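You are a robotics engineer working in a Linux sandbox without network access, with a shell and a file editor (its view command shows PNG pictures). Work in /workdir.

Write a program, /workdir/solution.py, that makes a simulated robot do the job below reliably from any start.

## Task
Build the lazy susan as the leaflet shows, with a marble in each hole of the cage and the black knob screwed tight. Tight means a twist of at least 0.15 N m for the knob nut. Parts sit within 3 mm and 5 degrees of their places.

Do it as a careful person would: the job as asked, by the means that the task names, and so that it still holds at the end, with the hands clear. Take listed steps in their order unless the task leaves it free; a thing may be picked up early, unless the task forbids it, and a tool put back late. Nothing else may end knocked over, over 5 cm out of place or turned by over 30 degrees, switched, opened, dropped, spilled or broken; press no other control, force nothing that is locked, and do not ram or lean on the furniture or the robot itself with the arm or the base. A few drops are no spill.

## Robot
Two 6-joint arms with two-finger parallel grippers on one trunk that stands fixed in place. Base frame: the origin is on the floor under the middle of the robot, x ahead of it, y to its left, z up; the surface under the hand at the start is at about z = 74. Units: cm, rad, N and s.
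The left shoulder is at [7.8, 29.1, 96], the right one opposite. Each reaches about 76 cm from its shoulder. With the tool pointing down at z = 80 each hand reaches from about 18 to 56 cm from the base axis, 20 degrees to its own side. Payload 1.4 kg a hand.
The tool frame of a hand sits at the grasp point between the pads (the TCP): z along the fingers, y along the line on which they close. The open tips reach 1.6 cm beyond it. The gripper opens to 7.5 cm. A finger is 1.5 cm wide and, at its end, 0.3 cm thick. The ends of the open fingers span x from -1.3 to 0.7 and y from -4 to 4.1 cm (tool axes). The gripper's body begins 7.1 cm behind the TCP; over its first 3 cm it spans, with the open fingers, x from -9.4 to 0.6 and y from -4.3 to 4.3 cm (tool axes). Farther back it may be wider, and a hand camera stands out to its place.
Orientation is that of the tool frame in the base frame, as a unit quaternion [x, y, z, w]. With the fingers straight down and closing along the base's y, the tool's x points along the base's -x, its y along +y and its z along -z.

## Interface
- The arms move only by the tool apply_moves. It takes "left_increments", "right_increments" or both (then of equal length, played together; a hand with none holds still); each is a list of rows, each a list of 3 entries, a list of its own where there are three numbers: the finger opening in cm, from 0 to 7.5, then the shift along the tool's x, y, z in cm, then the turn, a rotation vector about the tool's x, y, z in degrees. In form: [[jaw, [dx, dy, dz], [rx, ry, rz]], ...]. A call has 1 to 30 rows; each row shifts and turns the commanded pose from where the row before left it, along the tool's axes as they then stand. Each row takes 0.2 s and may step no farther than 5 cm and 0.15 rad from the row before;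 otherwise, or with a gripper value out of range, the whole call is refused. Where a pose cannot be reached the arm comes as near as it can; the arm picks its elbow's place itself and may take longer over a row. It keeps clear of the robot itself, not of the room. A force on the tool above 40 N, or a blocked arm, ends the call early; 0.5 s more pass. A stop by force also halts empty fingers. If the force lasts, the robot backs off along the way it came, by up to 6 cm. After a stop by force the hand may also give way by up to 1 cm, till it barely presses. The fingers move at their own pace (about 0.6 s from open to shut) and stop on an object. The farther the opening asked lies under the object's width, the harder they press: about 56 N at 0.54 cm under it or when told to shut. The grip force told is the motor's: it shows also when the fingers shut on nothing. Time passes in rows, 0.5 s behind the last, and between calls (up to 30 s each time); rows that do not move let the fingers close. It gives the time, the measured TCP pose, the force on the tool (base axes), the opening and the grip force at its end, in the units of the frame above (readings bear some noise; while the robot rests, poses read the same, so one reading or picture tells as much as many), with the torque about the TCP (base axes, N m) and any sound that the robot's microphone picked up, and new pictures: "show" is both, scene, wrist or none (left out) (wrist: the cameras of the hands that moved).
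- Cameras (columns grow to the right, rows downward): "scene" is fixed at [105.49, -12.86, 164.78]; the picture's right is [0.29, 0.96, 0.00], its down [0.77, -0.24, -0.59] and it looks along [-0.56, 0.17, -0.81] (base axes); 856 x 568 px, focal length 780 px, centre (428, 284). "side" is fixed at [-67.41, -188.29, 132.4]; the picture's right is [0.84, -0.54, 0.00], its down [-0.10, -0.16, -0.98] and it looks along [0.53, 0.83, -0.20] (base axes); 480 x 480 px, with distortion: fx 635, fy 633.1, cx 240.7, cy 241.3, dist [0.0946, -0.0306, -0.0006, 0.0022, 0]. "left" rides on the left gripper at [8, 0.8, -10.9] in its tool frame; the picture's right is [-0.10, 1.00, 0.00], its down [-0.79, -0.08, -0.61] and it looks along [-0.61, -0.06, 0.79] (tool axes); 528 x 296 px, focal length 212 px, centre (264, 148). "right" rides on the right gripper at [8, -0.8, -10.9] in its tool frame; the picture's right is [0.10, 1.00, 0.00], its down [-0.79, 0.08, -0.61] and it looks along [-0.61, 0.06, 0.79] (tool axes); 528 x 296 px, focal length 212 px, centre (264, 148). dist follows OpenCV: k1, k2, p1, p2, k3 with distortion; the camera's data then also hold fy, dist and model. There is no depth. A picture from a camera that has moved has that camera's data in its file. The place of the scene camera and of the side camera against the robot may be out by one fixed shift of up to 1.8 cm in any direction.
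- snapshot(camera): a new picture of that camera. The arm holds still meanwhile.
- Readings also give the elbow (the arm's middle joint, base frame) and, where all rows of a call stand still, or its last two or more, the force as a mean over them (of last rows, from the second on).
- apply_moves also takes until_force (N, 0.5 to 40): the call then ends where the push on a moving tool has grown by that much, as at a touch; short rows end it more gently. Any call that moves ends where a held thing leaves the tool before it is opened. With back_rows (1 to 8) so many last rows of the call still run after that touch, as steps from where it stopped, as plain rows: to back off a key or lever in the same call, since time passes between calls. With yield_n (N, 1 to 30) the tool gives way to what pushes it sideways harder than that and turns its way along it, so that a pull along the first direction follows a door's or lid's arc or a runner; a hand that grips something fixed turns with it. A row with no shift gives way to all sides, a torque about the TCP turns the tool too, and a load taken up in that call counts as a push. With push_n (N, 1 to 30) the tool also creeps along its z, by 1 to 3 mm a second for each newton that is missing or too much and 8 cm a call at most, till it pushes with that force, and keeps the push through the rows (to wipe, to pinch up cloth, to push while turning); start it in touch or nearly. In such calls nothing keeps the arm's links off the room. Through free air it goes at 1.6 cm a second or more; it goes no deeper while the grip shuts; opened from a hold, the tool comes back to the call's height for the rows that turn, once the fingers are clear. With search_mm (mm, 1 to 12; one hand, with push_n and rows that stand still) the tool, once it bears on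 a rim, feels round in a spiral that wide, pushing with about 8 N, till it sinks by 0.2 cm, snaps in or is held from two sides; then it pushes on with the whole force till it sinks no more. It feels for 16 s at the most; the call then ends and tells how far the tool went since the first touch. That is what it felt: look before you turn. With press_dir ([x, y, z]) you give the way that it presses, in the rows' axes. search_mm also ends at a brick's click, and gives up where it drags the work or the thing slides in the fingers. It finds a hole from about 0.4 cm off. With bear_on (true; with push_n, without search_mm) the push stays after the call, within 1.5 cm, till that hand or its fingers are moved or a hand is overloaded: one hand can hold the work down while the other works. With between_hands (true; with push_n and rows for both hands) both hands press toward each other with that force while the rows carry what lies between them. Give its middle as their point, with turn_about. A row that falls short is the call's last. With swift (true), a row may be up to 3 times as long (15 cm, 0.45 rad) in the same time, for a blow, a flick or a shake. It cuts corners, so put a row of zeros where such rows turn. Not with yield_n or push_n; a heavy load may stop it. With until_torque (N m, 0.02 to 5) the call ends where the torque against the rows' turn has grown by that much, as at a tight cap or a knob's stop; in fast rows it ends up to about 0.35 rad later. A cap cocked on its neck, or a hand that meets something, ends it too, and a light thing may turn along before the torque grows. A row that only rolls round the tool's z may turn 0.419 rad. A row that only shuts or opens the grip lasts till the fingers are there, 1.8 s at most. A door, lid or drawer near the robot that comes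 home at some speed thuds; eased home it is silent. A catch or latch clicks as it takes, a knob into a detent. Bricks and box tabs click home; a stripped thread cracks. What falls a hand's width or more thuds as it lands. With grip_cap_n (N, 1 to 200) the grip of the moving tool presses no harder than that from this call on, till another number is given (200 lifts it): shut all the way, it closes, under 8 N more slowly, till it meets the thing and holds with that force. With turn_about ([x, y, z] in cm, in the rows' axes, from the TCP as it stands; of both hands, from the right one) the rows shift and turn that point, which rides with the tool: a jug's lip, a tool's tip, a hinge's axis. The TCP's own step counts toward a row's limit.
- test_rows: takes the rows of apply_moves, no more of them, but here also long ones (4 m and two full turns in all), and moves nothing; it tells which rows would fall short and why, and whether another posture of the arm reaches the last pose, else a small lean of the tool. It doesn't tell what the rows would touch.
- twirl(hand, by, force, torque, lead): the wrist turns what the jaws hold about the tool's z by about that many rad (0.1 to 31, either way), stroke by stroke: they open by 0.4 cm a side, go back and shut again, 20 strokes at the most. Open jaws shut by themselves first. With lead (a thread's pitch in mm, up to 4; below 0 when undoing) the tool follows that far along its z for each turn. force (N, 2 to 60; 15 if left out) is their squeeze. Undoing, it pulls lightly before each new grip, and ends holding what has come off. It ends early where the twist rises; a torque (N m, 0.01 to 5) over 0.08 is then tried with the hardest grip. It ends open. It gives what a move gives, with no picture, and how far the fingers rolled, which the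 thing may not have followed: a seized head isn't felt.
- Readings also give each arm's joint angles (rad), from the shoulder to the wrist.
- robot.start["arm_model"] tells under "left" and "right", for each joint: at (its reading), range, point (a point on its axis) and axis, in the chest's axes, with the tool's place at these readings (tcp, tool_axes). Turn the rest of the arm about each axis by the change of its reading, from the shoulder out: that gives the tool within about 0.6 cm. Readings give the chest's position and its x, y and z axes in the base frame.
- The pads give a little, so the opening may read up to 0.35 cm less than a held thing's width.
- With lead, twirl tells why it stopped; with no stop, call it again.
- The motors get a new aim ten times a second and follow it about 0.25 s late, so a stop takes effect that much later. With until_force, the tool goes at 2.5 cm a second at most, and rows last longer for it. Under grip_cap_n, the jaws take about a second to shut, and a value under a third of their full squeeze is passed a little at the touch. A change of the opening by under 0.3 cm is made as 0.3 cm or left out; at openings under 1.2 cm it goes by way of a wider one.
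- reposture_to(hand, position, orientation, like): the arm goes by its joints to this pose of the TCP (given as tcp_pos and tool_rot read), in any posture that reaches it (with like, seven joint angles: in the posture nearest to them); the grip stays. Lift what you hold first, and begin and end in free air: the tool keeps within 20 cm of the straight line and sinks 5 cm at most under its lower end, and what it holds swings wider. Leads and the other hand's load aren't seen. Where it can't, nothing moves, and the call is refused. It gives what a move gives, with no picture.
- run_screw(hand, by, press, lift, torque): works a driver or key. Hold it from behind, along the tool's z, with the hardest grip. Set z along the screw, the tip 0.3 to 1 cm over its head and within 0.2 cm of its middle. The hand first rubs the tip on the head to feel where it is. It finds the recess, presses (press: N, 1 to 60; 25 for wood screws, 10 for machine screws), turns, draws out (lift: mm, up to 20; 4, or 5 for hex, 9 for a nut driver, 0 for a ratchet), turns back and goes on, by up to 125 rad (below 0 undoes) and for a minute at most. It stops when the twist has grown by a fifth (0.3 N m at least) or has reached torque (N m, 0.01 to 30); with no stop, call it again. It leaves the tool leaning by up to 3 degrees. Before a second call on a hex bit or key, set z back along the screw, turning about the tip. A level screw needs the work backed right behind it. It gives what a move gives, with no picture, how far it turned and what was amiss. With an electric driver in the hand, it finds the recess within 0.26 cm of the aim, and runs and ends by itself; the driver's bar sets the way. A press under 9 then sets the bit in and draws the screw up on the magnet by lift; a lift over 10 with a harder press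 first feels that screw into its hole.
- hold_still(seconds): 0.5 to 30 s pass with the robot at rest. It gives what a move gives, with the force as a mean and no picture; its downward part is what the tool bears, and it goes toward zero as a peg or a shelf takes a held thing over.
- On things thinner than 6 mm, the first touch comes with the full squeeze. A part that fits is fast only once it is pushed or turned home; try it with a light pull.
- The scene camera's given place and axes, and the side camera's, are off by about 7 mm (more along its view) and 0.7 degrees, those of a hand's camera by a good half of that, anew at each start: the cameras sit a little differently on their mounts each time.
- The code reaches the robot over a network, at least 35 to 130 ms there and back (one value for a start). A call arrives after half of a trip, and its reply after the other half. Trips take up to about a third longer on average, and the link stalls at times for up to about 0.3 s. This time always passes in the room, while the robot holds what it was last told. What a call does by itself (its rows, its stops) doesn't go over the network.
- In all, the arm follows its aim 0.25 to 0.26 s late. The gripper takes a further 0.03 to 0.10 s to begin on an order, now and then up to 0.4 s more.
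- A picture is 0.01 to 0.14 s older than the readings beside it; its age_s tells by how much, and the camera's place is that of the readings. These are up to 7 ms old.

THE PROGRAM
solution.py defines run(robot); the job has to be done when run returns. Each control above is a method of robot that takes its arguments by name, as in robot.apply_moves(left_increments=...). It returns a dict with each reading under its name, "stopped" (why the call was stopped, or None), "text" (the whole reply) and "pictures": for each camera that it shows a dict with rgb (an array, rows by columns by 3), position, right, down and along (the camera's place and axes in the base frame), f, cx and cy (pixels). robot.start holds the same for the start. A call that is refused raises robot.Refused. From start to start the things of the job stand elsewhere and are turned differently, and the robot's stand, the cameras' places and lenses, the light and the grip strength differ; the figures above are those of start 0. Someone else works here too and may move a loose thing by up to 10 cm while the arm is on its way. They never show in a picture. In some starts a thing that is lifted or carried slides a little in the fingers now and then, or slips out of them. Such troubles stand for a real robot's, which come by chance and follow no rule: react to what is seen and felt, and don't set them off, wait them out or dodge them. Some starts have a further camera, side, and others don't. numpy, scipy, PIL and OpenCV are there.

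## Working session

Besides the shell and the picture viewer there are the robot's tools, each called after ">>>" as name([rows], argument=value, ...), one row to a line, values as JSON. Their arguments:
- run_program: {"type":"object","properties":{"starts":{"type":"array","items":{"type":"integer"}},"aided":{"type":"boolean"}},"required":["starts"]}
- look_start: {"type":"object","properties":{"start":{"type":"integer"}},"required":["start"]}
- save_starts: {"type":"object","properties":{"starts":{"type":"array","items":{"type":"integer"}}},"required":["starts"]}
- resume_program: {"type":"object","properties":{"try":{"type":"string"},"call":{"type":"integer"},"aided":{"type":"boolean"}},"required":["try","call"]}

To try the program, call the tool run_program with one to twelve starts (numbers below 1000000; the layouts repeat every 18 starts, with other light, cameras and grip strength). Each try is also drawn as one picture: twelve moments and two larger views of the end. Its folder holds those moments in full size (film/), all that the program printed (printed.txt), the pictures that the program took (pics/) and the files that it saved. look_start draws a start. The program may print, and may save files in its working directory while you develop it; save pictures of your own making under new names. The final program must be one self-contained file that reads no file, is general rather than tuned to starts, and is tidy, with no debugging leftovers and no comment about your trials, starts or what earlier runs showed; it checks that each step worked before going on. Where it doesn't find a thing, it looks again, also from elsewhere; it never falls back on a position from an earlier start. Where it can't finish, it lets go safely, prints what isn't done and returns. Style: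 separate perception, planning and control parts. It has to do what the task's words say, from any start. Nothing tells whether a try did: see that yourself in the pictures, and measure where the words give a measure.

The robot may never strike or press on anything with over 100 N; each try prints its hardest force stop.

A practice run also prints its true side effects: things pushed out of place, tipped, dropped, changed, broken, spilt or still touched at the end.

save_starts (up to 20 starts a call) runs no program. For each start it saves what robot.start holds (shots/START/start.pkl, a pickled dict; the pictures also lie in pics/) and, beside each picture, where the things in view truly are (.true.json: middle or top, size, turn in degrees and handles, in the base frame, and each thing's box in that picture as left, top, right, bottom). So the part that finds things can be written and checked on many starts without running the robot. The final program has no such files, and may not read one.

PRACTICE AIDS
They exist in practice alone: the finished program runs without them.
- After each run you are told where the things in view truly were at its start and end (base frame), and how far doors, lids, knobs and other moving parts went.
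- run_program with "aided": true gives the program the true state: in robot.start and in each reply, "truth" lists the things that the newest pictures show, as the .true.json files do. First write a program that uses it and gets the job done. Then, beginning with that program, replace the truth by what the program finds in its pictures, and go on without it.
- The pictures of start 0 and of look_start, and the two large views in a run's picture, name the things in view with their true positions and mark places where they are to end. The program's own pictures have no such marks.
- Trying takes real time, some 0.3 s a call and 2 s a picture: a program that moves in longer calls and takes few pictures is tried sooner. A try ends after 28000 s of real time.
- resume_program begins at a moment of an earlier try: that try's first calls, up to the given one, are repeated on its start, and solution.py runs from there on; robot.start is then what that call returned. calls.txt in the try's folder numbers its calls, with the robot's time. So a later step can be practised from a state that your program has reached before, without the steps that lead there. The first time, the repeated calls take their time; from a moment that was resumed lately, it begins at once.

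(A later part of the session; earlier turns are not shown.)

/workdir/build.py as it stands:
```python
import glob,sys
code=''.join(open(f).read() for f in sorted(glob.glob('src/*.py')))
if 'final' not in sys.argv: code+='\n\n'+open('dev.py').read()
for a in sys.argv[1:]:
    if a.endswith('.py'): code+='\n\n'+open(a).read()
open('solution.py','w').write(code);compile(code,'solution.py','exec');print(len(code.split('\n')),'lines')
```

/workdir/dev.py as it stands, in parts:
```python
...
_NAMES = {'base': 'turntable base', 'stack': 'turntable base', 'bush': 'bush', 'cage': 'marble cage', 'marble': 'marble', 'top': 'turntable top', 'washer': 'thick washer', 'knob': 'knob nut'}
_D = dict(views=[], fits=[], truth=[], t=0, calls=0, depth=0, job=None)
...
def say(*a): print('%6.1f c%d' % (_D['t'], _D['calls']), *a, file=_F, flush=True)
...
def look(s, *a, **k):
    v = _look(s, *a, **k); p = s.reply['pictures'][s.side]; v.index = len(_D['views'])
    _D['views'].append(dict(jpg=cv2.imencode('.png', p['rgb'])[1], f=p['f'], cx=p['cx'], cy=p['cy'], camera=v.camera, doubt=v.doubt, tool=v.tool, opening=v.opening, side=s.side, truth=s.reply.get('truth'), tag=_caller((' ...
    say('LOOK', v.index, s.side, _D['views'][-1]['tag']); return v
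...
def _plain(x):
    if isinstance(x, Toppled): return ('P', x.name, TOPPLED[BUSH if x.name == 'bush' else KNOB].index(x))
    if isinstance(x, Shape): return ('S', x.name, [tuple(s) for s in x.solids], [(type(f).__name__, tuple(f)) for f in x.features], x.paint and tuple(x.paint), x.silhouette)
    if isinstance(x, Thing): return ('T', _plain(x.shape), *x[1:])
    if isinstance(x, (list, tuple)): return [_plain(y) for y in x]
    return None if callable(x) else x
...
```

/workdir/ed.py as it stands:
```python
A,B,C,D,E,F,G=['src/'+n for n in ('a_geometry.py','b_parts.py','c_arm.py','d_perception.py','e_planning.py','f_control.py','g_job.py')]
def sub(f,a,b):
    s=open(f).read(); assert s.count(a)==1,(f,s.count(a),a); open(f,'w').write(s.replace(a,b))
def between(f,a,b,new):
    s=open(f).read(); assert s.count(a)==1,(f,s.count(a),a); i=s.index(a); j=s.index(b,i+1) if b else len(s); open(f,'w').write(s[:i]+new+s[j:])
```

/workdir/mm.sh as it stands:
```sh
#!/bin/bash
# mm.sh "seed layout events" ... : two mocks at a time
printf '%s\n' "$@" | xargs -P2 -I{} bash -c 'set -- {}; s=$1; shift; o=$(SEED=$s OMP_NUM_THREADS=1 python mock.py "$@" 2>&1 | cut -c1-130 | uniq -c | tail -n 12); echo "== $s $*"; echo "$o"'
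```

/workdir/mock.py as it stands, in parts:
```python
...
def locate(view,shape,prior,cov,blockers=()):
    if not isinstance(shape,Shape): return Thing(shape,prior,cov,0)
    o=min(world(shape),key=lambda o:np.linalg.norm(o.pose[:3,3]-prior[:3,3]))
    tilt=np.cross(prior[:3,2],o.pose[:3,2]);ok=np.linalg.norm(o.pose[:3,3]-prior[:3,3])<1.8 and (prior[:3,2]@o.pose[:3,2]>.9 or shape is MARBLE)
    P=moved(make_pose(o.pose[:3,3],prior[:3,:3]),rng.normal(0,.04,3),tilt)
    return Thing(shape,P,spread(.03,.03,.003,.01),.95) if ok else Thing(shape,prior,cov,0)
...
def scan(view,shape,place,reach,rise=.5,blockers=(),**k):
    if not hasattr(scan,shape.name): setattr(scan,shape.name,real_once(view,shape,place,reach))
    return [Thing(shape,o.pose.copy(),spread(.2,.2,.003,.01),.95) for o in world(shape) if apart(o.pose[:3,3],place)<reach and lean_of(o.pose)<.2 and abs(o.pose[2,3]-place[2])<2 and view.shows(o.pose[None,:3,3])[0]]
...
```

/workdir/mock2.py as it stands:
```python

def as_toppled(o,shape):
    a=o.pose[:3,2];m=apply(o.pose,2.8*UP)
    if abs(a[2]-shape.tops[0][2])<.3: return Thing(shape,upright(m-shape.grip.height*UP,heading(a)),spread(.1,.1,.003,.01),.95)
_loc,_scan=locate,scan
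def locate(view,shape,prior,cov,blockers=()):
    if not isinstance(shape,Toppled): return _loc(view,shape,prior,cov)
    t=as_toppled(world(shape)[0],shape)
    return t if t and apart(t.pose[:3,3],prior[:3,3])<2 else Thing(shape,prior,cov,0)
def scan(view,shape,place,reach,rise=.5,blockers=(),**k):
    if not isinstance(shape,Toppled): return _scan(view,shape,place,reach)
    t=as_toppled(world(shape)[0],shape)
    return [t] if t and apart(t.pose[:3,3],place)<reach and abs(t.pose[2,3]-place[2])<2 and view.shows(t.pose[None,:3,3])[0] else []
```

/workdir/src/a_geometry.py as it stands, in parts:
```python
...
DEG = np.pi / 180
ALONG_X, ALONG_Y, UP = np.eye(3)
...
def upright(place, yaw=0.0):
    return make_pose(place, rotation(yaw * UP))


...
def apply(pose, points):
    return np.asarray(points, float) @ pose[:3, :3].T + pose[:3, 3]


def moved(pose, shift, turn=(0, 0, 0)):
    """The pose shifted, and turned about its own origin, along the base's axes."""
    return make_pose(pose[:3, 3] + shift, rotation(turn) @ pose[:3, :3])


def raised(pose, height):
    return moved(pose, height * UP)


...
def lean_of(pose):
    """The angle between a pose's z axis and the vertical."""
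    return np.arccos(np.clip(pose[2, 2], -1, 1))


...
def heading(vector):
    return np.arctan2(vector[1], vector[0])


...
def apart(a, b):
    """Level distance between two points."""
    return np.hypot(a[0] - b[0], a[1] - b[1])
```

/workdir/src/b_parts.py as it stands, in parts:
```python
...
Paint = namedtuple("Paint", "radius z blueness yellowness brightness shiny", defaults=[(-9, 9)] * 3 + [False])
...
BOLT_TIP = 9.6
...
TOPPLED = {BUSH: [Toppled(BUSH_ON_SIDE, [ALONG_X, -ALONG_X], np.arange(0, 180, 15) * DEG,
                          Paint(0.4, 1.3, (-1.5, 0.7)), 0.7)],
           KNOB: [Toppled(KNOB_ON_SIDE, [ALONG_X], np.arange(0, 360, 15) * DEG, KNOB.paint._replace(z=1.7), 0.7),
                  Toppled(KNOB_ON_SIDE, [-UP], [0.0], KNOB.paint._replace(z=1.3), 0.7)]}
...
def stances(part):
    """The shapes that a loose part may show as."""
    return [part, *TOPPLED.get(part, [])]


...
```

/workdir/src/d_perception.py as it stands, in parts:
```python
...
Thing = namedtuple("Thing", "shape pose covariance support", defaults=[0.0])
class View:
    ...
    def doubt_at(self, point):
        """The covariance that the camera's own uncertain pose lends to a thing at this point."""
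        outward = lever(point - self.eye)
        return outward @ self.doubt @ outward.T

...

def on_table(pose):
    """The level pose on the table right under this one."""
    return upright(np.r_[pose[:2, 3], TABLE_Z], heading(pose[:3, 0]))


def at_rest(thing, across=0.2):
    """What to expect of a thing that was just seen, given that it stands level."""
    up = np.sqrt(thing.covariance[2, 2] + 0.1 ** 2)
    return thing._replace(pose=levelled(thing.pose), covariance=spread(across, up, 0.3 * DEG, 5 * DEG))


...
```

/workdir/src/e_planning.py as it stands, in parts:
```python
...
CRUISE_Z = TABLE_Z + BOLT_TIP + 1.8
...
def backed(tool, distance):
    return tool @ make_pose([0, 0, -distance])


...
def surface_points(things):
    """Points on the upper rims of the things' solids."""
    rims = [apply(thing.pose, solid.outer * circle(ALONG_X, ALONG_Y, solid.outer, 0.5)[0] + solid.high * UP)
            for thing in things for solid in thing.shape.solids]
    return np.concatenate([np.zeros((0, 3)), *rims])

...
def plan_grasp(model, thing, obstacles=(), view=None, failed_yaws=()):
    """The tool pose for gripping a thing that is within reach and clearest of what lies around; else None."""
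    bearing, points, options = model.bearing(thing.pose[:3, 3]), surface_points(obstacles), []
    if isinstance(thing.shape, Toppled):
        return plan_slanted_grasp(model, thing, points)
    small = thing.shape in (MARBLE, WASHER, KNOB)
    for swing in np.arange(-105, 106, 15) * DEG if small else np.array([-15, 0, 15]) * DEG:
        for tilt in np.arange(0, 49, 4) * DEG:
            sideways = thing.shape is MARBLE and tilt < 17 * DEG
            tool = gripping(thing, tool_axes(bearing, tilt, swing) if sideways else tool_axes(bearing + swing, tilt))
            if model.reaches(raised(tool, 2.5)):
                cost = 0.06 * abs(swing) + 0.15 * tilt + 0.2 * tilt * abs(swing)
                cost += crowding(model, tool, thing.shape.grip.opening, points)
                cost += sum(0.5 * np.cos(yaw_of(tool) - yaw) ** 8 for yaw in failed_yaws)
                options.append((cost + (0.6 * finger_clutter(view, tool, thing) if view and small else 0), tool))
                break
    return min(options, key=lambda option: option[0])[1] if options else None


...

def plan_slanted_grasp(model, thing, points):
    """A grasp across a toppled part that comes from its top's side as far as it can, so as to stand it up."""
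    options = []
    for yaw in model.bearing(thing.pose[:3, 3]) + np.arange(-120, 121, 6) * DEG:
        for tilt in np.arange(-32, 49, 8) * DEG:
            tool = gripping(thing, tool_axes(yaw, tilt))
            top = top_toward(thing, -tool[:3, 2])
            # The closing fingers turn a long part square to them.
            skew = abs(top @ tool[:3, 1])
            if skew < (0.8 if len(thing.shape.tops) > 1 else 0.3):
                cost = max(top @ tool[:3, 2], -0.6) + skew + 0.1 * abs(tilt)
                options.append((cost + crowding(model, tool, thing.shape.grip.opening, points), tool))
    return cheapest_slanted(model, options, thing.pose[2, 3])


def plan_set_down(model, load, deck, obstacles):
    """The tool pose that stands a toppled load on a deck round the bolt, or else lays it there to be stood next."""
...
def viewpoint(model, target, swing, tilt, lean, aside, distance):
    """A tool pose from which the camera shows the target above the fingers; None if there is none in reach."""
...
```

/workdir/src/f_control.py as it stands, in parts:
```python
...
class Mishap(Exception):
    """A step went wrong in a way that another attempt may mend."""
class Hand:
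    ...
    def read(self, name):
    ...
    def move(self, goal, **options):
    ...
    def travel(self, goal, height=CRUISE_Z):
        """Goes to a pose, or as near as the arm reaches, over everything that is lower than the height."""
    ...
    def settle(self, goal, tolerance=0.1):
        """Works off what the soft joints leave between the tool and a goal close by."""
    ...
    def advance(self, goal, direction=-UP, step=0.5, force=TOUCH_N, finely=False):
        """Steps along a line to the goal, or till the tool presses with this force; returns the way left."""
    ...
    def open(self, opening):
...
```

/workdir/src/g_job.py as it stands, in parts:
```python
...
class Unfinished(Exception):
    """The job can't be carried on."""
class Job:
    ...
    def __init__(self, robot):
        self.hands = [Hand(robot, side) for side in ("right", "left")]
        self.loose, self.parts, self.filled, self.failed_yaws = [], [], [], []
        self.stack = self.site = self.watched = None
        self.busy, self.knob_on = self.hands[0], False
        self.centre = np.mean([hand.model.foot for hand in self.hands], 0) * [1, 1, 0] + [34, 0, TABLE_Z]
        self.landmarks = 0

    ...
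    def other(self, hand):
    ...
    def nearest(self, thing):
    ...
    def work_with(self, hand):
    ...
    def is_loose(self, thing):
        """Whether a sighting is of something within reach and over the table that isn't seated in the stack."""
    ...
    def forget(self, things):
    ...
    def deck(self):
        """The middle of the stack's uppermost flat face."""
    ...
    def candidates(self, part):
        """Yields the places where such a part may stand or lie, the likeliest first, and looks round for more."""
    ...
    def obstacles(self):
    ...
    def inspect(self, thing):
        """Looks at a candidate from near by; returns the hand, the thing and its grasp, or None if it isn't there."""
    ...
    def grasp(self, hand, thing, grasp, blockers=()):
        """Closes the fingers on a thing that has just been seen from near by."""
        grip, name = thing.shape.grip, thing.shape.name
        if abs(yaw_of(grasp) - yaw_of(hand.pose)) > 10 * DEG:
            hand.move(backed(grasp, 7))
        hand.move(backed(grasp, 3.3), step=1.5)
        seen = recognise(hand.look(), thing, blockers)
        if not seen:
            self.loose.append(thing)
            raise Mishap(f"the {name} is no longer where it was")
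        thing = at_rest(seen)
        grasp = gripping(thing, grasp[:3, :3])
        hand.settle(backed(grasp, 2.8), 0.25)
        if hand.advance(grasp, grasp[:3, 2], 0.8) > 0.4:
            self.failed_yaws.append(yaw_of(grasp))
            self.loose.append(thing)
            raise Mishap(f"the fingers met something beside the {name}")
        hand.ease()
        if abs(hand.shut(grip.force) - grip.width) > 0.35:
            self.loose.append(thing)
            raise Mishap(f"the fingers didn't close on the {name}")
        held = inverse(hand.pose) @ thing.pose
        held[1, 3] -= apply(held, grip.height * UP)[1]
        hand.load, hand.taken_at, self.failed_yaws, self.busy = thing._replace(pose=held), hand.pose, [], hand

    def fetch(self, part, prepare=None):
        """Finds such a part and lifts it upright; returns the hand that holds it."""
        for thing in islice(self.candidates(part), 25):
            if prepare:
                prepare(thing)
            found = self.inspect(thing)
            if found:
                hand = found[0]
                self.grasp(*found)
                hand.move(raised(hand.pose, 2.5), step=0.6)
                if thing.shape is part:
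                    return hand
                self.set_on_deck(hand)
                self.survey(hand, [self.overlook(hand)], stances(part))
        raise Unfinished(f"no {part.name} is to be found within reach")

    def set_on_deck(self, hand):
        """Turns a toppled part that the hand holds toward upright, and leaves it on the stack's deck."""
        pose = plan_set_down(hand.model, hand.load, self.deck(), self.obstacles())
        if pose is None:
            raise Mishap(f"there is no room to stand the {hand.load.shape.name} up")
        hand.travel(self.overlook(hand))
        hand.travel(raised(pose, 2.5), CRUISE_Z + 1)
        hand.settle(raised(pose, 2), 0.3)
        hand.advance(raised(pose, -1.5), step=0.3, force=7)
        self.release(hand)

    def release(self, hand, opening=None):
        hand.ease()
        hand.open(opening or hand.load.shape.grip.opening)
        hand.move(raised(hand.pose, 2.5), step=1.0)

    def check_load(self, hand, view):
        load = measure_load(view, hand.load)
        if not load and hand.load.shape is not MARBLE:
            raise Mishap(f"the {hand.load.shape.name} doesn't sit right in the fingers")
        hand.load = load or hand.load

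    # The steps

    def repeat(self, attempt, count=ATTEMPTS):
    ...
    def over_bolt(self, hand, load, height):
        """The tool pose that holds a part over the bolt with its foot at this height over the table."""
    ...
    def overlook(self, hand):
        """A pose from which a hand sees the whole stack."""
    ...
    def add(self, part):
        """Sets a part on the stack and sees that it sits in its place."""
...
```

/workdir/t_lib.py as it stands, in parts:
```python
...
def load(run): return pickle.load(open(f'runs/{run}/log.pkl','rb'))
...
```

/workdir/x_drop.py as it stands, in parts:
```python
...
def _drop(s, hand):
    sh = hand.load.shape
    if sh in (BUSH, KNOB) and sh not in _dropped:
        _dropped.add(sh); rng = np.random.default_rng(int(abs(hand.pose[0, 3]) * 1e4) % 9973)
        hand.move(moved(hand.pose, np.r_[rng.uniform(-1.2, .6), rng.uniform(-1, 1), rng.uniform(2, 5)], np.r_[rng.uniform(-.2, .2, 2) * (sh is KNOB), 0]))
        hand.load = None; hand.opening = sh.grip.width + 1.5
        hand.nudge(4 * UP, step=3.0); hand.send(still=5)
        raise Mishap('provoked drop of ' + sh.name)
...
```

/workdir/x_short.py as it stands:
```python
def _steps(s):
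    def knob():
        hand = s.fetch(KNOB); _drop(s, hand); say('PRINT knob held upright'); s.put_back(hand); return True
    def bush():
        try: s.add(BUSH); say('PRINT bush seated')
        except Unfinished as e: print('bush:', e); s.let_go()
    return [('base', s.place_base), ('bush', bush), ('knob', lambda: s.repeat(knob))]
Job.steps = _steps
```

View /workdir/v/lv.png

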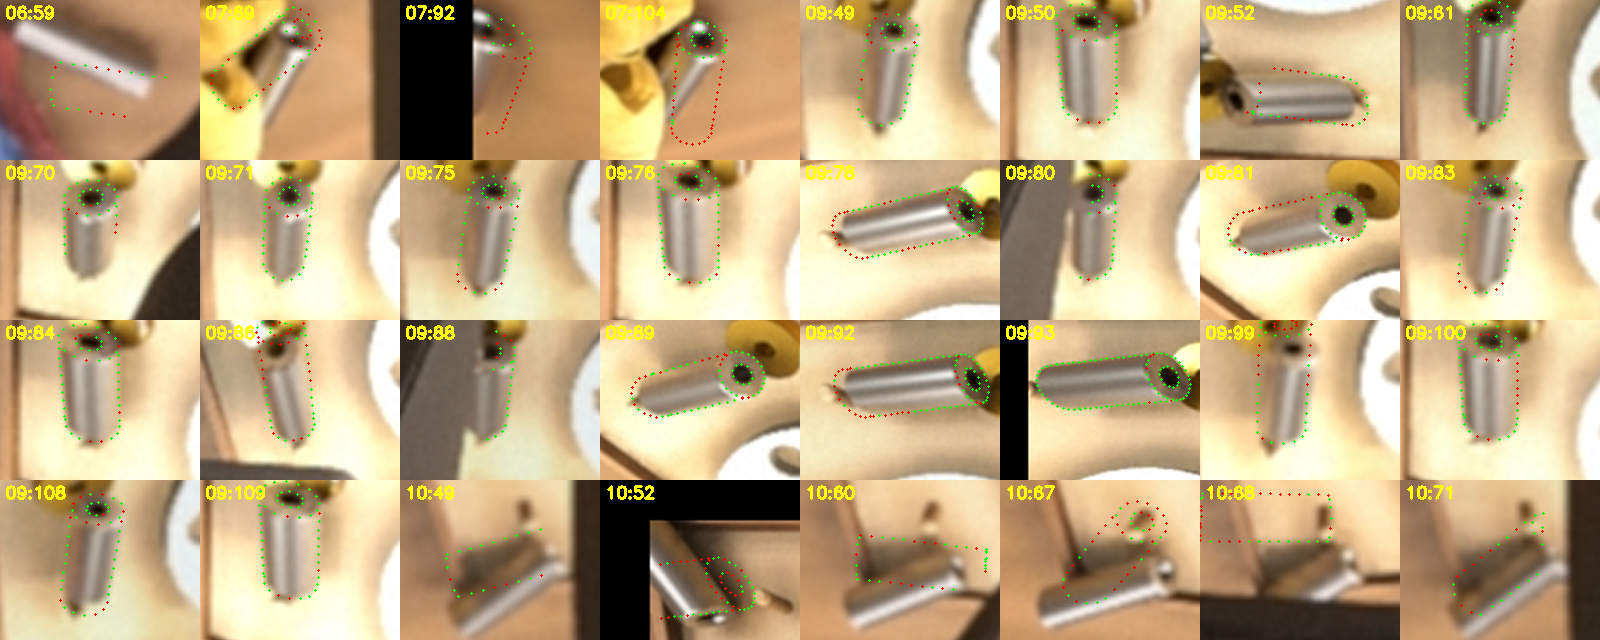

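```bash
cd /workdir && python te.py 'bush' 400 "C=[c for c in C if c[0][-2:] in ('11','13','18','10','07') and np.linalg.norm(c[2].eye-c[3]['centre'])<35]" | head -40
```

```text
07 104 d27 tilt 90  -   0.52 [ 0.28 -0.35  0.14] hd 18 lean -11
10 52 d31 tilt 80  -   0.53 [1.12 1.41 0.3 ] hd -71 lean -4
10 76 d31 tilt 80  -   0.62 [-2.88  0.06  0.09] hd 15 lean 3
10 80 d31 tilt 80  -   0.63 [ 0.65 -0.1  -0.08] hd 51 lean -2
11 66 d22 tilt 90 0.39 0.71 [-0.54 -0.89  0.05] hd -7 lean 1
11 72 d26 tilt 90 0.48 0.76 [-0.26 -0.68  0.03] hd -2 lean 1
13 48 d33 tilt 90 0.42 0.63 [ 1.76  0.42 -0.3 ] hd -13 lean 14
13 49 d33 tilt 90  -   0.90 [ 0.6  -0.24 -0.15] hd 0 lean 1
13 60 d34 tilt 90 0.52 0.86 [ 0.44 -0.03 -0.02] hd 1 lean 0
13 69 d23 tilt 90 0.33 0.85 [ 0.41 -0.05 -0.12] hd 2 lean -1
13 71 d33 tilt 90  -   0.64 [ 0.06 -0.08  0.16] hd -58 lean 8
13 80 d31 tilt 90  -   0.79 [ 0.07 -0.24  0.07] hd -22 lean -7
13 88 d34 tilt 90  -   0.87 [ 0.64  0.11 -0.2 ] hd -0 lean -1
```

View /workdir/v/lv.png

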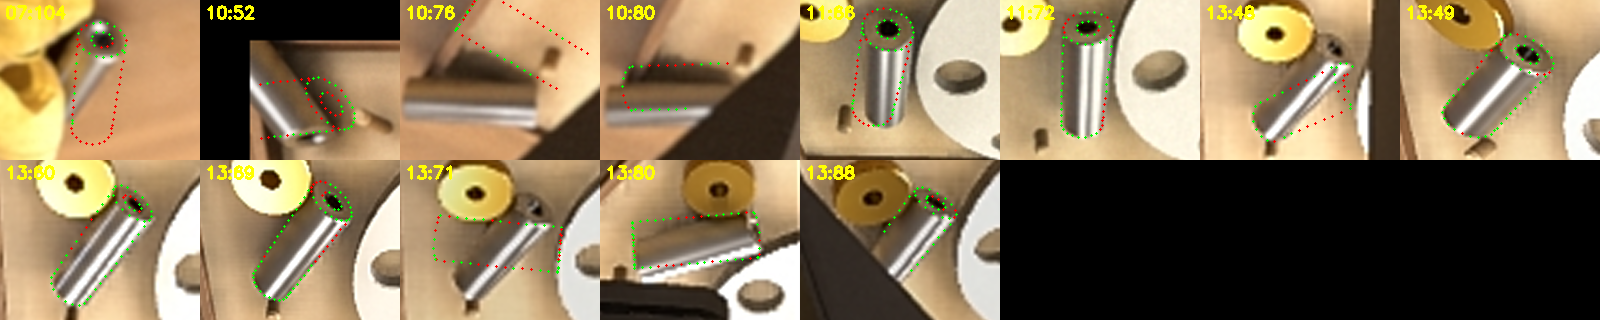

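```bash
cd /workdir && python - <<'E'
from ed import *
sub(B,"Paint(0.4, 1.3, (-1.5, 0.7)), 0.7)]","Paint(0.3, 1.6, (-0.7, 0.7)), 0.6)]")
sub(D,'''def on_table(pose):''','''def agreed(views, thing):
    """A thing fitted in each of several views in turn, with the support that they give it on average."""
    supports = []
    for view in views:
        thing = locate(view, thing.shape, thing.pose, thing.covariance + view.doubt_at(thing.pose[:3, 3]))
        supports.append(thing.support)
    return thing._replace(support=np.mean(supports))


def find_stance(views, part, place):
    """The part near a place, standing or toppled as the views best agree on; None if they don't show it."""
    sightings = [thing for view in views for shape in stances(part) for thing in scan(view, shape, place, 3, 0.8)[:4]]
    best = max((agreed(views, thing) for thing in sightings), key=lambda thing: thing.support, default=None)
    return best if best and best.support > 0.7 else None


def on_table(pose):''')
sub(E,'''    if isinstance(thing.shape, Toppled):
        return plan_slanted_grasp(model, thing, points)
''','')
sub(E,'''def plan_slanted_grasp(model, thing, points):
    """A grasp across a toppled part that comes from its top's side as far as it can, so as to stand it up."""
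    options = []
''','''def plan_slanted_grasp(model, thing, obstacles):
    """A grasp across a toppled part that comes from its top's side as far as it can, so as to stand it up."""
    points, options = surface_points(obstacles), []
''')
sub(G,"        self.busy, self.knob_on = self.hands[0], False\n","        self.busy, self.knob_on, self.handled = self.hands[0], False, set()\n")
sub(G,'''        if not seen:
            self.loose.append(thing)
            raise Mishap(f"the {name} is no longer where it was")
        thing = at_rest(seen)
''','''        if isinstance(thing.shape, Toppled):
            thing = seen or thing
        elif seen:
            thing = at_rest(seen)
        else:
            self.loose.append(thing)
            raise Mishap(f"the {name} is no longer where it was")
''')
between(G,"    def fetch(self, part, prepare=None):","    def release(self",'''    def fetch(self, part, prepare=None):
        """Finds such a part and lifts it upright; returns the hand that holds it."""
        for thing in islice(self.candidates(part), 25):
            if part in TOPPLED and (part in self.handled or thing.shape is not part):
                thing = self.examine(part, thing)
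            if thing and thing.shape is not part:
                self.stand_up(part, thing)
            elif thing:
                if prepare:
                    prepare(thing)
                if found := self.inspect(thing):
                    self.handled.add(part)
                    return self.pick_up(*found)
        raise Unfinished(f"no {part.name} is to be found within reach")

    def pick_up(self, hand, thing, grasp):
        self.grasp(hand, thing, grasp)
        hand.move(raised(hand.pose, 2.5), step=0.6)
        return hand

    def examine(self, part, thing):
        """Looks from several sides at a part that may have toppled; returns it as it lies, or None."""
        hand, place, views = self.work_with(self.nearest(thing)), thing.pose[:3, 3], []
        hand.open(7.5)
        for swing in (-55, 0, 55):
            pose = viewpoint(hand.model, place + UP, swing, 0, 0, 0, 24)
            if pose is not None:
                hand.travel(pose)
                views.append(hand.look())
        self.forget([other for other in self.loose if other.shape in stances(part)
                     and apart(other.pose[:3, 3], place) < 3])
        found = find_stance(views, part, place)
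        return found if found and self.is_loose(found) else None

    def stand_up(self, part, thing):
        """Picks a toppled part up, turns it toward upright and leaves it on the stack's deck."""
        hand = self.nearest(thing)
        grasp = plan_slanted_grasp(hand.model, thing, self.obstacles())
        if grasp is None:
            return
        self.work_with(hand).open(thing.shape.grip.opening)
        hand.travel(backed(grasp, 7))
        self.handled.add(part)
        self.pick_up(hand, thing, grasp)
        pose = plan_set_down(hand.model, hand.load, self.deck(), self.obstacles())
        if pose is None:
            raise Mishap(f"there is no room to stand the {part.name} up")
        hand.travel(self.overlook(hand))
        hand.travel(raised(pose, 2.5), CRUISE_Z + 1)
        hand.settle(raised(pose, 2), 0.3)
        hand.advance(raised(pose, -1.5), step=0.3, force=7)
        place = apply(hand.pose @ hand.load.pose, thing.shape.grip.height * UP)
        self.release(hand)
        self.loose.append(Thing(part, upright(np.r_[place[:2], self.deck()[2]]), thing.covariance, 1.0))

''')
E
cat dev.py | head -150; cat mock.py | head -60
```

```text
# ---- development hooks
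import pickle, sys, time, traceback
np.set_printoptions(precision=2, suppress=True, linewidth=220)
_NAMES = {'base': 'turntable base', 'stack': 'turntable base', 'bush': 'bush', 'cage': 'marble cage', 'marble': 'marble', 'top': 'turntable top', 'washer': 'thick washer', 'knob': 'knob nut'}
_D = dict(views=[], fits=[], truth=[], t=0, calls=0, depth=0, job=None)
_F = open('say.txt', 'w')
def say(*a): print('%6.1f c%d' % (_D['t'], _D['calls']), *a, file=_F, flush=True)
def _caller(skip=('send', 'nudge', 'follow', 'w', '_caller', 'apply_moves', '<lambda>', '<genexpr>', '<listcomp>'), n=3):
    return '<'.join([f.name for f in traceback.extract_stack()[::-1] if f.name not in skip][:n])
def _truth(shape, pose, T=None):
    ts = [t for t in (T or _D['truth']) if t['name'] == _NAMES.get(shape.name)]
    if not ts: return ''
    h = 9.6 if shape.name == 'stack' else shape.height
    c = apply(pose, [0, 0, h / 2]); t = min(ts, key=lambda t: np.linalg.norm(c - t['centre']))
    return 'err %s tilt %s/%.1f' % (c - t['centre'], t['tilt'], lean_of(pose) / DEG)
class _Robot:
    def __init__(s, r): s.r = r; s.start = r.start; s.Refused = r.Refused
    def apply_moves(s, **kw):
        rep = s.r.apply_moves(**kw); side = 'left' if 'left_increments' in kw else 'right'; rows = kw[side + '_increments']
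        _D['t'] = rep['time_s']; _D['calls'] += 1
        if rep.get('pictures') and 'truth' in rep: _D['truth'] = rep['truth']
        h = [h for h in _D['job'].hands if h.side == side][0]; old = h.reply; h.reply = rep
        extra = [l for l in rep['text'].split('\n') if not l.startswith(('left_', 'right_', 'chest', 'time', 'right j', 'left j', 'truth', 'taken'))]
        P = h.pose
        say(' .', side[0], _caller(), 'n', len(rows), 'p', P[:3, 3], 'yt %.0f %.0f' % (yaw_of(P) / DEG, np.arccos(-P[2, 2]) / DEG), 'lag', difference(h.reading, h.aim)[:3], 'F', np.array(rep[side + '_ft_force']), 'Tz', rep[side + '_torque'][2], 'w', rep[side + '_grip_width'], ' '.join(extra)[:300])
        extra = [l for l in extra if not l.startswith('stops so far')]
        if extra: say('EXTRA', ' | '.join(extra)[:400])
        h.reply = old
        return rep
_look = Hand.look
def look(s, *a, **k):
    v = _look(s, *a, **k); p = s.reply['pictures'][s.side]; v.index = len(_D['views'])
    _D['views'].append(dict(jpg=cv2.imencode('.png', p['rgb'])[1], f=p['f'], cx=p['cx'], cy=p['cy'], camera=v.camera, doubt=v.doubt, tool=v.tool, opening=v.opening, side=s.side, truth=s.reply.get('truth'), tag=_caller(('look', '_caller')), t=_D['t'], call=_D['calls'], joints=s.joints, reading=s.reading))
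    say('LOOK', v.index, s.side, _D['views'][-1]['tag']); return v
Hand.look = look
def _plain(x):
    if isinstance(x, Toppled): return ('P', x.name, TOPPLED[BUSH if x.name == 'bush' else KNOB].index(x))
    if isinstance(x, Shape): return ('S', x.name, [tuple(s) for s in x.solids], [(type(f).__name__, tuple(f)) for f in x.features], x.paint and tuple(x.paint), x.silhouette)
    if isinstance(x, Thing): return ('T', _plain(x.shape), *x[1:])
    if isinstance(x, (list, tuple)): return [_plain(y) for y in x]
    return None if callable(x) else x
def _wrap(name):
    f = globals()[name]
    def w(view, *a, **k):
        _D['depth'] += 1; t0 = time.process_time()
        try: r = f(view, *a, **k)
        finally: _D['depth'] -= 1
        if _D['depth'] == 0 or name == 'scan':
            _D['fits'].append((view.index, name, _plain(a), {q: _plain(x) for q, x in k.items()}, _plain(r)))
            sh = a[0] if isinstance(a[0], Shape) else a[0].shape
            if not r and name != 'scan': say('FIT', view.index, name, sh.name, 'NONE')
            for x in (r if isinstance(r, list) else [r] if r else []):
                P = view.tool @ x.pose if name == 'measure_load' else x.pose
                say('FIT', view.index, name, sh.name + ('~%.0f' % (heading(P[:3, 0]) / DEG) if isinstance(sh, Toppled) and sh.tops[0][0] else '~~' if isinstance(sh, Toppled) else ''), P[:3, 3], 'sup %.2f' % x.support, 'sd', np.sqrt(np.diag(x.covariance))[:3], _truth(sh, P), ('moved %s %s' % (difference(x.pose, a[0].pose)[:3], difference(x.pose, a[0].pose)[3:] / DEG)) if name == 'measure_load' else '', '%.1fs' % (time.process_time() - t0))
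        return r
    globals()[name] = w
for _n in ('recognise', 'scan', 'find_again', 'measure_load'): _wrap(_n)
_init = Job.__init__
def _jinit(s, r): _init(s, r); _D['job'] = s
Job.__init__ = _jinit
_print = print
def print(*a, **k):
    if 'file' not in k: say('PRINT', *a)
    _print(*a, **k)
_run = run
def run(robot):
    t0 = time.time()
    try: _run(_Robot(robot))
    except Exception: say(traceback.format_exc()); _print(traceback.format_exc()[-600:])
    finally:
        say('END real %.0f cpu %.0f views %d' % (time.time() - t0, time.process_time(), len(_D['views'])))
        for h in _D['job'].hands: say('ERRORS', h.side, h.model.errors[:10] / DEG, h.model.errors[10:13], h.model.errors[13:16] / DEG, h.model.errors[16:19], h.model.errors[19:] / DEG, h.model.origin, difference(h.model.mount, h.given_mount)[:3])
        pickle.dump(dict(views=_D['views'], fits=_D['fits']), open('log.pkl', 'wb'))
"""offline logic test: mock.py layout [event ...]; events: slip:NAME[:lying|:upside] , move:PHASE:dx:dy"""
import sys,pickle,json,glob,os
k=sys.argv[1];EV=[e.split(':') for e in sys.argv[2:]]
exec(open('solution.py').read() if os.environ.get('HOOKS') else open('solution.py').read().split('# ---- development hooks')[0])
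np.set_printoptions(precision=2,suppress=True,linewidth=200)
start=pickle.load(open(f'shots/{k}/start.pkl','rb'))
NM={'turntable base':BASE,'bush':BUSH,'marble cage':CAGE,'marble':MARBLE,'turntable top':TOP,'thick washer':WASHER,'knob nut':KNOB}
T=json.load(open(glob.glob(f'shots/{k}/pics/*scene.true.json')[0]));T=T if isinstance(T,list) else T['things']
class O:
    def __init__(s,shape,pose): s.shape,s.pose,s.on=shape,pose,False
W=[O(NM[t['name']],upright(np.array(t['centre'])-[0,0,NM[t['name']].height/2],t['yaw']*DEG)) for t in T if t['name'] in NM]
base=[o for o in W if o.shape is BASE][0];rng=np.random.default_rng(int(os.environ.get('SEED',0)))
def shift_base(G):
    for o in W:
        if o is base or o.on: o.pose=G@o.pose
class Robot:
    Refused=type('Refused',(Exception,),{})
    def __init__(s):
        s.start=start;s.rep=dict(start);s.h={};s.t=0;s.n=0;s.turn=0
        for side in ('left','right'):
            P=make_pose(start[side+'_tcp_pos'],Rotation.from_quat(start[side+'_tool_rot']).as_matrix())
            s.h[side]=dict(cmd=P,P=P,M=ArmModel(start,side,np.eye(4)),q=np.array(start[side+'_joint angles'])[JOINTS],o=None,w=7.5)
    def floor(s,o,P):
        d=apart(P[:3,3],base.pose[:3,3]);b=base.pose[2,3]
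        if o is base: return 74
        if o.shape is MARBLE or lean_of(P)>.5: return -99
        if 3<d<9: return b+(5.4 if any(x.on and x.shape is TOP for x in W) else 2)
        if d<0.15 or (d<.5 and o.pose[2,3]<b+ENTRIES[o.shape]-.1): return b+(9.15-s.turn/360*.125 if o.shape is KNOB else SEATS[o.shape])
        return b+ENTRIES[o.shape] if d<1.6 else 74
    def apply_moves(s,show=None,**kw):
        side='left' if 'left_increments' in kw else 'right';h=s.h[side];rows=kw[side+'_increments'];assert 0<len(rows)<=30
        text='';stop=None;F=0;Tz=.08;s.n+=1
        for jaw,d,r in rows:
            assert 0<=jaw<=7.5 and np.linalg.norm(d)<=5 and np.linalg.norm(r)*DEG<=.15,(jaw,d,r)
            h['cmd']=h['cmd']@make_pose(d,rotation(np.array(r)*DEG));s.t+=.2;P=h['cmd'];o=h['o']
            if o:
                Q=P@h['rel'];pen=max(s.floor(o,Q)-Q[2,3],0);F=30*pen;P=raised(P,pen)
            q=h['M'].solve(P,h['q'])
            if q is None or not h['M'].clears_body(moved(P,[1.5,0,0])): text='out of reach';continue
            if o:
                if o is base: shift_base(P@h['rel']@np.linalg.inv(o.pose))
                else: o.pose=P@h['rel']
                if o.shape is KNOB and apart(o.pose[:3,3],base.pose[:3,3])<.5 and o.pose[2,3]<83.3: s.turn+=(yaw_of(h['P'])-yaw_of(P))/DEG;Tz=.08+max(s.turn-2300,0)*.012
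                for e in EV:
                    if e[0]=='slip' and e[1]==o.shape.name and o.pose[2,3]>(78 if o is base else 84):
                        e[0]='done';h['o']=None;h['w']=0;stop='left the tool';p=np.r_[o.pose[:2,3]+[-3,2],74];o.pose=upright(p);print('  [slip]',o.shape.name,p)
                        if e[2:]==['lying']: o.pose=make_pose(p+[0,0,1.0 if o.shape is BUSH else 1.73],rotation(rng.uniform(-3,3)*UP)@rotation([0,90*DEG,0]))
                        if e[2:]==['upside']: o.pose=make_pose(p+[0,0,o.shape.height],rotation([0,np.pi,0]))
            h['P'],h['q']=P,q
            if jaw>0:
                if h['o']: s.drop(h['o'])
                h['o']=None;h['w']=jaw
            elif not h['o'] and h['w']>0:
                def dist(o):
                    ax=apply(inverse(P)@o.pose,np.linspace(0,o.shape.height,20)[:,None]*UP);return np.linalg.norm(ax-[0,0,.7],axis=1).min()+.3*o.on*(o.shape is not KNOB)+.1*(o is base)
                o=min(W,key=dist);h['w']=0
                if dist(o)<1.0 and abs(o.pose[2,2])<.3:
                    a=o.pose[:3,2];y=P[:3,1];m=apply(o.pose,2.8*UP);n=unit(a-(a@y)*y);o.pose=make_pose(m)@make_pose(0,rotation(unit(np.cross(a,n))*np.arccos(min(1,a@n))))@make_pose(-m)@o.pose;print('  [grip lying] skew %.2f yaw %.0f tilt %.0f'%(a@y,yaw_of(P)/DEG,np.arcsin(-P[2,0])/DEG))
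                if dist(o)<1.0: h['o'],h['rel'],h['w']=o,inverse(P)@o.pose,o.shape.grip.width;o.on=False
            if stop or Tz>.4 and 'until_torque' in kw: stop=stop or 'torque';break
```

```bash
cd /workdir && sed -n 60,140p mock.py
```

```text
            if stop or Tz>.4 and 'until_torque' in kw: stop=stop or 'torque';break
        if stop or text: h['cmd']=h['P']
        for e in EV:
            if e[0]=='move' and sum(o.on for o in W)>=int(e[1]) and base.pose[0,3]<40 and len(rows)>8 and h['o'] is not base and (len(e)<5 or h['o']):
                e[0]='done';shift_base(make_pose([float(e[2]),float(e[3]),0]));print('  [moved]',base.pose[:3,3])
        s.t+=.5;q=h['q'];s.rep=dict(s.rep,stopped=stop,text=text,time_s=s.t)
        s.rep.update({side+'_tcp_pos':h['P'][:3,3],side+'_tool_rot':Rotation.from_matrix(h['P'][:3,:3]).as_quat(),side+'_joint angles':np.insert(q,2,0),side+'_grip_width':h['w'],side+'_ft_force':[0,0,F],side+'_torque':[0,0,Tz]})
        return s.rep
    def drop(s,o):
        b=base.pose
        if o is base: return
        if o.shape is MARBLE:
            for hole in HOLES:
                if apart(apply(b,[*hole,0]),o.pose[:3,3])<.7: o.pose=b@make_pose([*hole,2]);o.on=True;return
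        elif apart(o.pose[:3,3],b[:3,3])<.5: o.on=True;o.pose[:2,3]=b[:2,3];return
        if o.shape is BUSH and lean_of(o.pose)>2.9: o.pose=o.pose@make_pose(5.5*UP,rotation([np.pi,0,0]))
        z=74+((5.4 if any(x.on and x.shape is TOP for x in W) else 2) if apart(o.pose[:3,3],b[:3,3])<9.5 else 0)
        print('  [set down]',o.shape.name,o.pose[:3,3]-b[:3,3],o.pose[:3,2])
        o.pose=upright(np.r_[o.pose[:2,3],z]) if lean_of(o.pose)<.2 else make_pose(np.r_[o.pose[:2,3],z+o.shape.radius],o.pose[:3,:3])
R=Robot()
real_scan,real_locate=scan,locate
def world(shape): return [o for o in W if o.shape.name==shape.name or (shape.name=='stack' and o is base)]
def locate(view,shape,prior,cov,blockers=()):
    if not isinstance(shape,Shape): return Thing(shape,prior,cov,0)
    o=min(world(shape),key=lambda o:np.linalg.norm(o.pose[:3,3]-prior[:3,3]))
    tilt=np.cross(prior[:3,2],o.pose[:3,2]);ok=np.linalg.norm(o.pose[:3,3]-prior[:3,3])<1.8 and (prior[:3,2]@o.pose[:3,2]>.9 or shape is MARBLE)
    P=moved(make_pose(o.pose[:3,3],prior[:3,:3]),rng.normal(0,.04,3),tilt)
    return Thing(shape,P,spread(.03,.03,.003,.01),.95) if ok else Thing(shape,prior,cov,0)
def refine(view,shape,pose,prior,cov,*a): return locate(view,shape,pose,cov)
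def match(view,shape,pose,shifts,*a): return np.array([np.cos(6*(heading(pose[:3,0])-heading(base.pose[:3,0])))])
def painted(*a): return [True]
def scan(view,shape,place,reach,rise=.5,blockers=(),**k):
    if not hasattr(scan,shape.name): setattr(scan,shape.name,real_once(view,shape,place,reach))
    return [Thing(shape,o.pose.copy(),spread(.2,.2,.003,.01),.95) for o in world(shape) if apart(o.pose[:3,3],place)<reach and lean_of(o.pose)<.2 and abs(o.pose[2,3]-place[2])<2 and view.shows(o.pose[None,:3,3])[0]]
_real={}
exec(open('solution.py').read().split('# ---- development hooks')[0],_real)
def real_once(view,shape,place,reach):
    sh=_real.get(shape.name.upper()) or _real['assembly']([]);return _real['scan'](view,sh,place,12)
def filled_holes(view,stack,before): return [h for h in HOLES if any(apart(apply(stack.pose,[*h,0]),o.pose[:3,3])<.8 for o in world(MARBLE))]
if os.path.exists('mock2.py'): exec(open('mock2.py').read())
run(R)
print('t %.0f calls %d'%(R.t,R.n),'on:',[o.shape.name[:2] for o in W if o.on],'base',base.pose[:3,3],'turn %.0f'%R.turn)
```

```bash
cd /workdir && cat mock2.py; sed -i 's/viewpoint(hand.model, place + UP, swing, 0, 0, 0, 24)/viewpoint(hand.model, place + UP, swing, 0, 0, 0, 26)/' src/g_job.py
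cat >> dev.py <<'E'
_fs = find_stance
def find_stance(views, part, place):
    t0 = time.process_time(); _D['depth'] += 1; _D['quiet'] = True
    try: r = _fs(views, part, place)
    finally: _D['depth'] -= 1; _D['quiet'] = False
    _D['fits'].append((-1, 'stance', [v.index for v in views], dict(part=part.name, place=place), _plain(r)))
    ts = [t for v in views for t in _D['views'][v.index]['truth'] or [] if t['name'] == _NAMES[part.name]]
    say('STANCE', [v.index for v in views], part.name, 'at', place, 'NONE' if not r else '%d %s hd %.0f lean %.0f sup %.2f' % (stances(part).index(r.shape), r.pose[:3, 3], heading(r.pose[:3, 0]) / DEG, lean_of(r.pose) / DEG, r.support), ts and 'true %s tilt %s' % (ts[0]['centre'], ts[0]['tilt']), '%.1fs' % (time.process_time() - t0))
    return r
E
sed -i "s/if _D\['depth'\] == 0 or name == 'scan':/if (_D['depth'] == 0 or name == 'scan') and not _D.get('quiet'):/" dev.py
python build.py && ./mm.sh "1 0 slip:knob:lying" "2 3 slip:bush:lying" "3 5 slip:knob:upside" "4 7 slip:bush:lying slip:knob:lying"
```

```text
def as_toppled(o,shape):
    a=o.pose[:3,2];m=apply(o.pose,2.8*UP)
    if abs(a[2]-shape.tops[0][2])<.3: return Thing(shape,upright(m-shape.grip.height*UP,heading(a)),spread(.1,.1,.003,.01),.95)
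_loc,_scan=locate,scan
def locate(view,shape,prior,cov,blockers=()):
    if not isinstance(shape,Toppled): return _loc(view,shape,prior,cov)
    t=as_toppled(world(shape)[0],shape)
    return t if t and apart(t.pose[:3,3],prior[:3,3])<2 else Thing(shape,prior,cov,0)
def scan(view,shape,place,reach,rise=.5,blockers=(),**k):
    if not isinstance(shape,Toppled): return _scan(view,shape,place,reach)
    t=as_toppled(world(shape)[0],shape)
    return [t] if t and apart(t.pose[:3,3],place)<reach and abs(t.pose[2,3]-place[2])<2 and view.shows(t.pose[None,:3,3])[0] else []
1960 lines
== 2 3 slip:bush:lying
      1   [slip] bush [ 62.5 -30.   74. ]
      1 Trying again: the bush slipped out of the fingers.
      1   [grip lying] skew -0.03 yaw -44 tilt 40
      1   [set down] bush [ 3.52 -5.03  0.53] [0.01 0.   1.  ]
      1 The lazy susan is built.
      1 t 1084 calls 740 on: ['bu', 'ca', 'ma', 'ma', 'ma', 'ma', 'ma', 'ma', 'to', 'wa', 'kn'] base [30.09  1.41 74.  ] turn 2330
== 1 0 slip:knob:lying
      1   [slip] knob [ 41.1  -34.51  74.  ]
      1 Trying again: the knob slipped out of the fingers.
      1   [grip lying] skew 0.00 yaw 18 tilt -9
      1   [set down] knob [-3.25  1.67  5.64] [-0.99  0.15  0.01]
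      1   [grip lying] skew -0.00 yaw -9 tilt 23
      1   [set down] knob [3.5 5.1 5.4] [ 0.02 -0.    1.  ]
      1 Trying again: a pose is out of the left arm's reach.
      1 The lazy susan is built.
      1 t 1142 calls 779 on: ['bu', 'ca', 'ma', 'ma', 'ma', 'ma', 'ma', 'ma', 'to', 'wa', 'kn'] base [29.98  0.02 74.  ] turn 2330
== 4 7 slip:bush:lying slip:knob:lying
      1   [slip] bush [ 62.45 -30.01  74.  ]
      1 Trying again: the bush slipped out of the fingers.
      1   [grip lying] skew 0.04 yaw 31 tilt 40
      1   [set down] bush [ 3.53 -4.83  0.71] [0.02 0.   1.  ]
      1   [slip] knob [ 42.77 -30.31  74.  ]
      1 Trying again: the knob slipped out of the fingers.
      1   [grip lying] skew -0.01 yaw 38 tilt 40
      1   [set down] knob [ 3.62 -5.03  5.4 ] [0.02 0.01 1.  ]
      1 The lazy susan is built.
      1 t 1176 calls 804 on: ['bu', 'ca', 'ma', 'ma', 'ma', 'ma', 'ma', 'ma', 'to', 'wa', 'kn'] base [29.99 -0.02 74.  ] turn 2330
== 3 5 slip:knob:upside
      1   [slip] knob [ 20.66 -36.83  74.  ]
      1 Trying again: the knob slipped out of the fingers.
      1   [set down] knob [-2.41  2.66  5.71] [-0.51  0.86  0.01]
      1   [grip lying] skew -0.00 yaw 121 tilt -17
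      1   [set down] knob [-0.77 -3.53  5.43] [ 0.25 -0.97  0.02]
      1   [grip lying] skew -0.03 yaw 103 tilt 40
      1   [set down] knob [ 3.44 -5.02  5.4 ] [ 0.03 -0.01  1.  ]
      1 The lazy susan is built.
      1 t 1221 calls 830 on: ['bu', 'ca', 'ma', 'ma', 'ma', 'ma', 'ma', 'ma', 'to', 'wa', 'kn'] base [30.05 -5.96 74.  ] turn 2330
```

```bash
cd /workdir && python - <<'E'
s=open('x_drop.py').read()
s=s.replace("        hand.move(moved(hand.pose, np.r_[rng.uniform(-1.2, .6), rng.uniform(-1, 1), rng.uniform(2, 5)]","        if rng.random() < .55:\n            way = (s.stack.pose[:3, 3] - hand.pose[:3, 3]) * [1, 1, 0]\n            hand.travel(moved(s.over_bolt(hand, hand.load, BOLT_TIP + 1), -way * rng.uniform(.15, .6)), CRUISE_Z - 1); rise = 0\n        else: rise = rng.uniform(1, 5)\n        hand.move(moved(hand.pose, np.r_[rng.uniform(-1.2, .6), rng.uniform(-1, 1), rise]")
open('x_drop.py','w').write(s)
E
cat x_drop.py; python build.py x_drop.py x_short.py; HOOKS=1 python mock.py 2 2>&1 | tail; rm -f say.txt log.pkl
```

```text
# ---- provoked drops
_dropped = set()
_lu = Job.line_up
def _drop(s, hand):
    sh = hand.load.shape
    if sh in (BUSH, KNOB) and sh not in _dropped:
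        _dropped.add(sh); rng = np.random.default_rng(int(abs(hand.pose[0, 3]) * 1e4) % 9973)
        if rng.random() < .55:
            way = (s.stack.pose[:3, 3] - hand.pose[:3, 3]) * [1, 1, 0]
            hand.travel(moved(s.over_bolt(hand, hand.load, BOLT_TIP + 1), -way * rng.uniform(.15, .6)), CRUISE_Z - 1); rise = 0
        else: rise = rng.uniform(1, 5)
        hand.move(moved(hand.pose, np.r_[rng.uniform(-1.2, .6), rng.uniform(-1, 1), rise], np.r_[rng.uniform(-.2, .2, 2) * (sh is KNOB), 0]))
        hand.load = None; hand.opening = sh.grip.width + 1.5
        hand.nudge(4 * UP, step=3.0); hand.send(still=5)
        raise Mishap('provoked drop of ' + sh.name)
def line_up(s, hand):
    _drop(s, hand); _lu(s, hand)
Job.line_up = line_up
1990 lines
<string>:1902: RuntimeWarning: invalid value encountered in arccos
  [set down] bush [ 12.9  -15.08  12.58] [0. 0. 1.]
Trying again: provoked drop of bush.
  [set down] knob [-2.73 -9.43 12.78] [0.13 0.06 0.99]
Trying again: provoked drop of knob.
  [set down] knob [-2.73 -9.43  0.  ] [0. 0. 1.]
The lazy susan is built.
t 377 calls 253 on: ['bu'] base [32.04 -1.51 74.  ] turn 0
```

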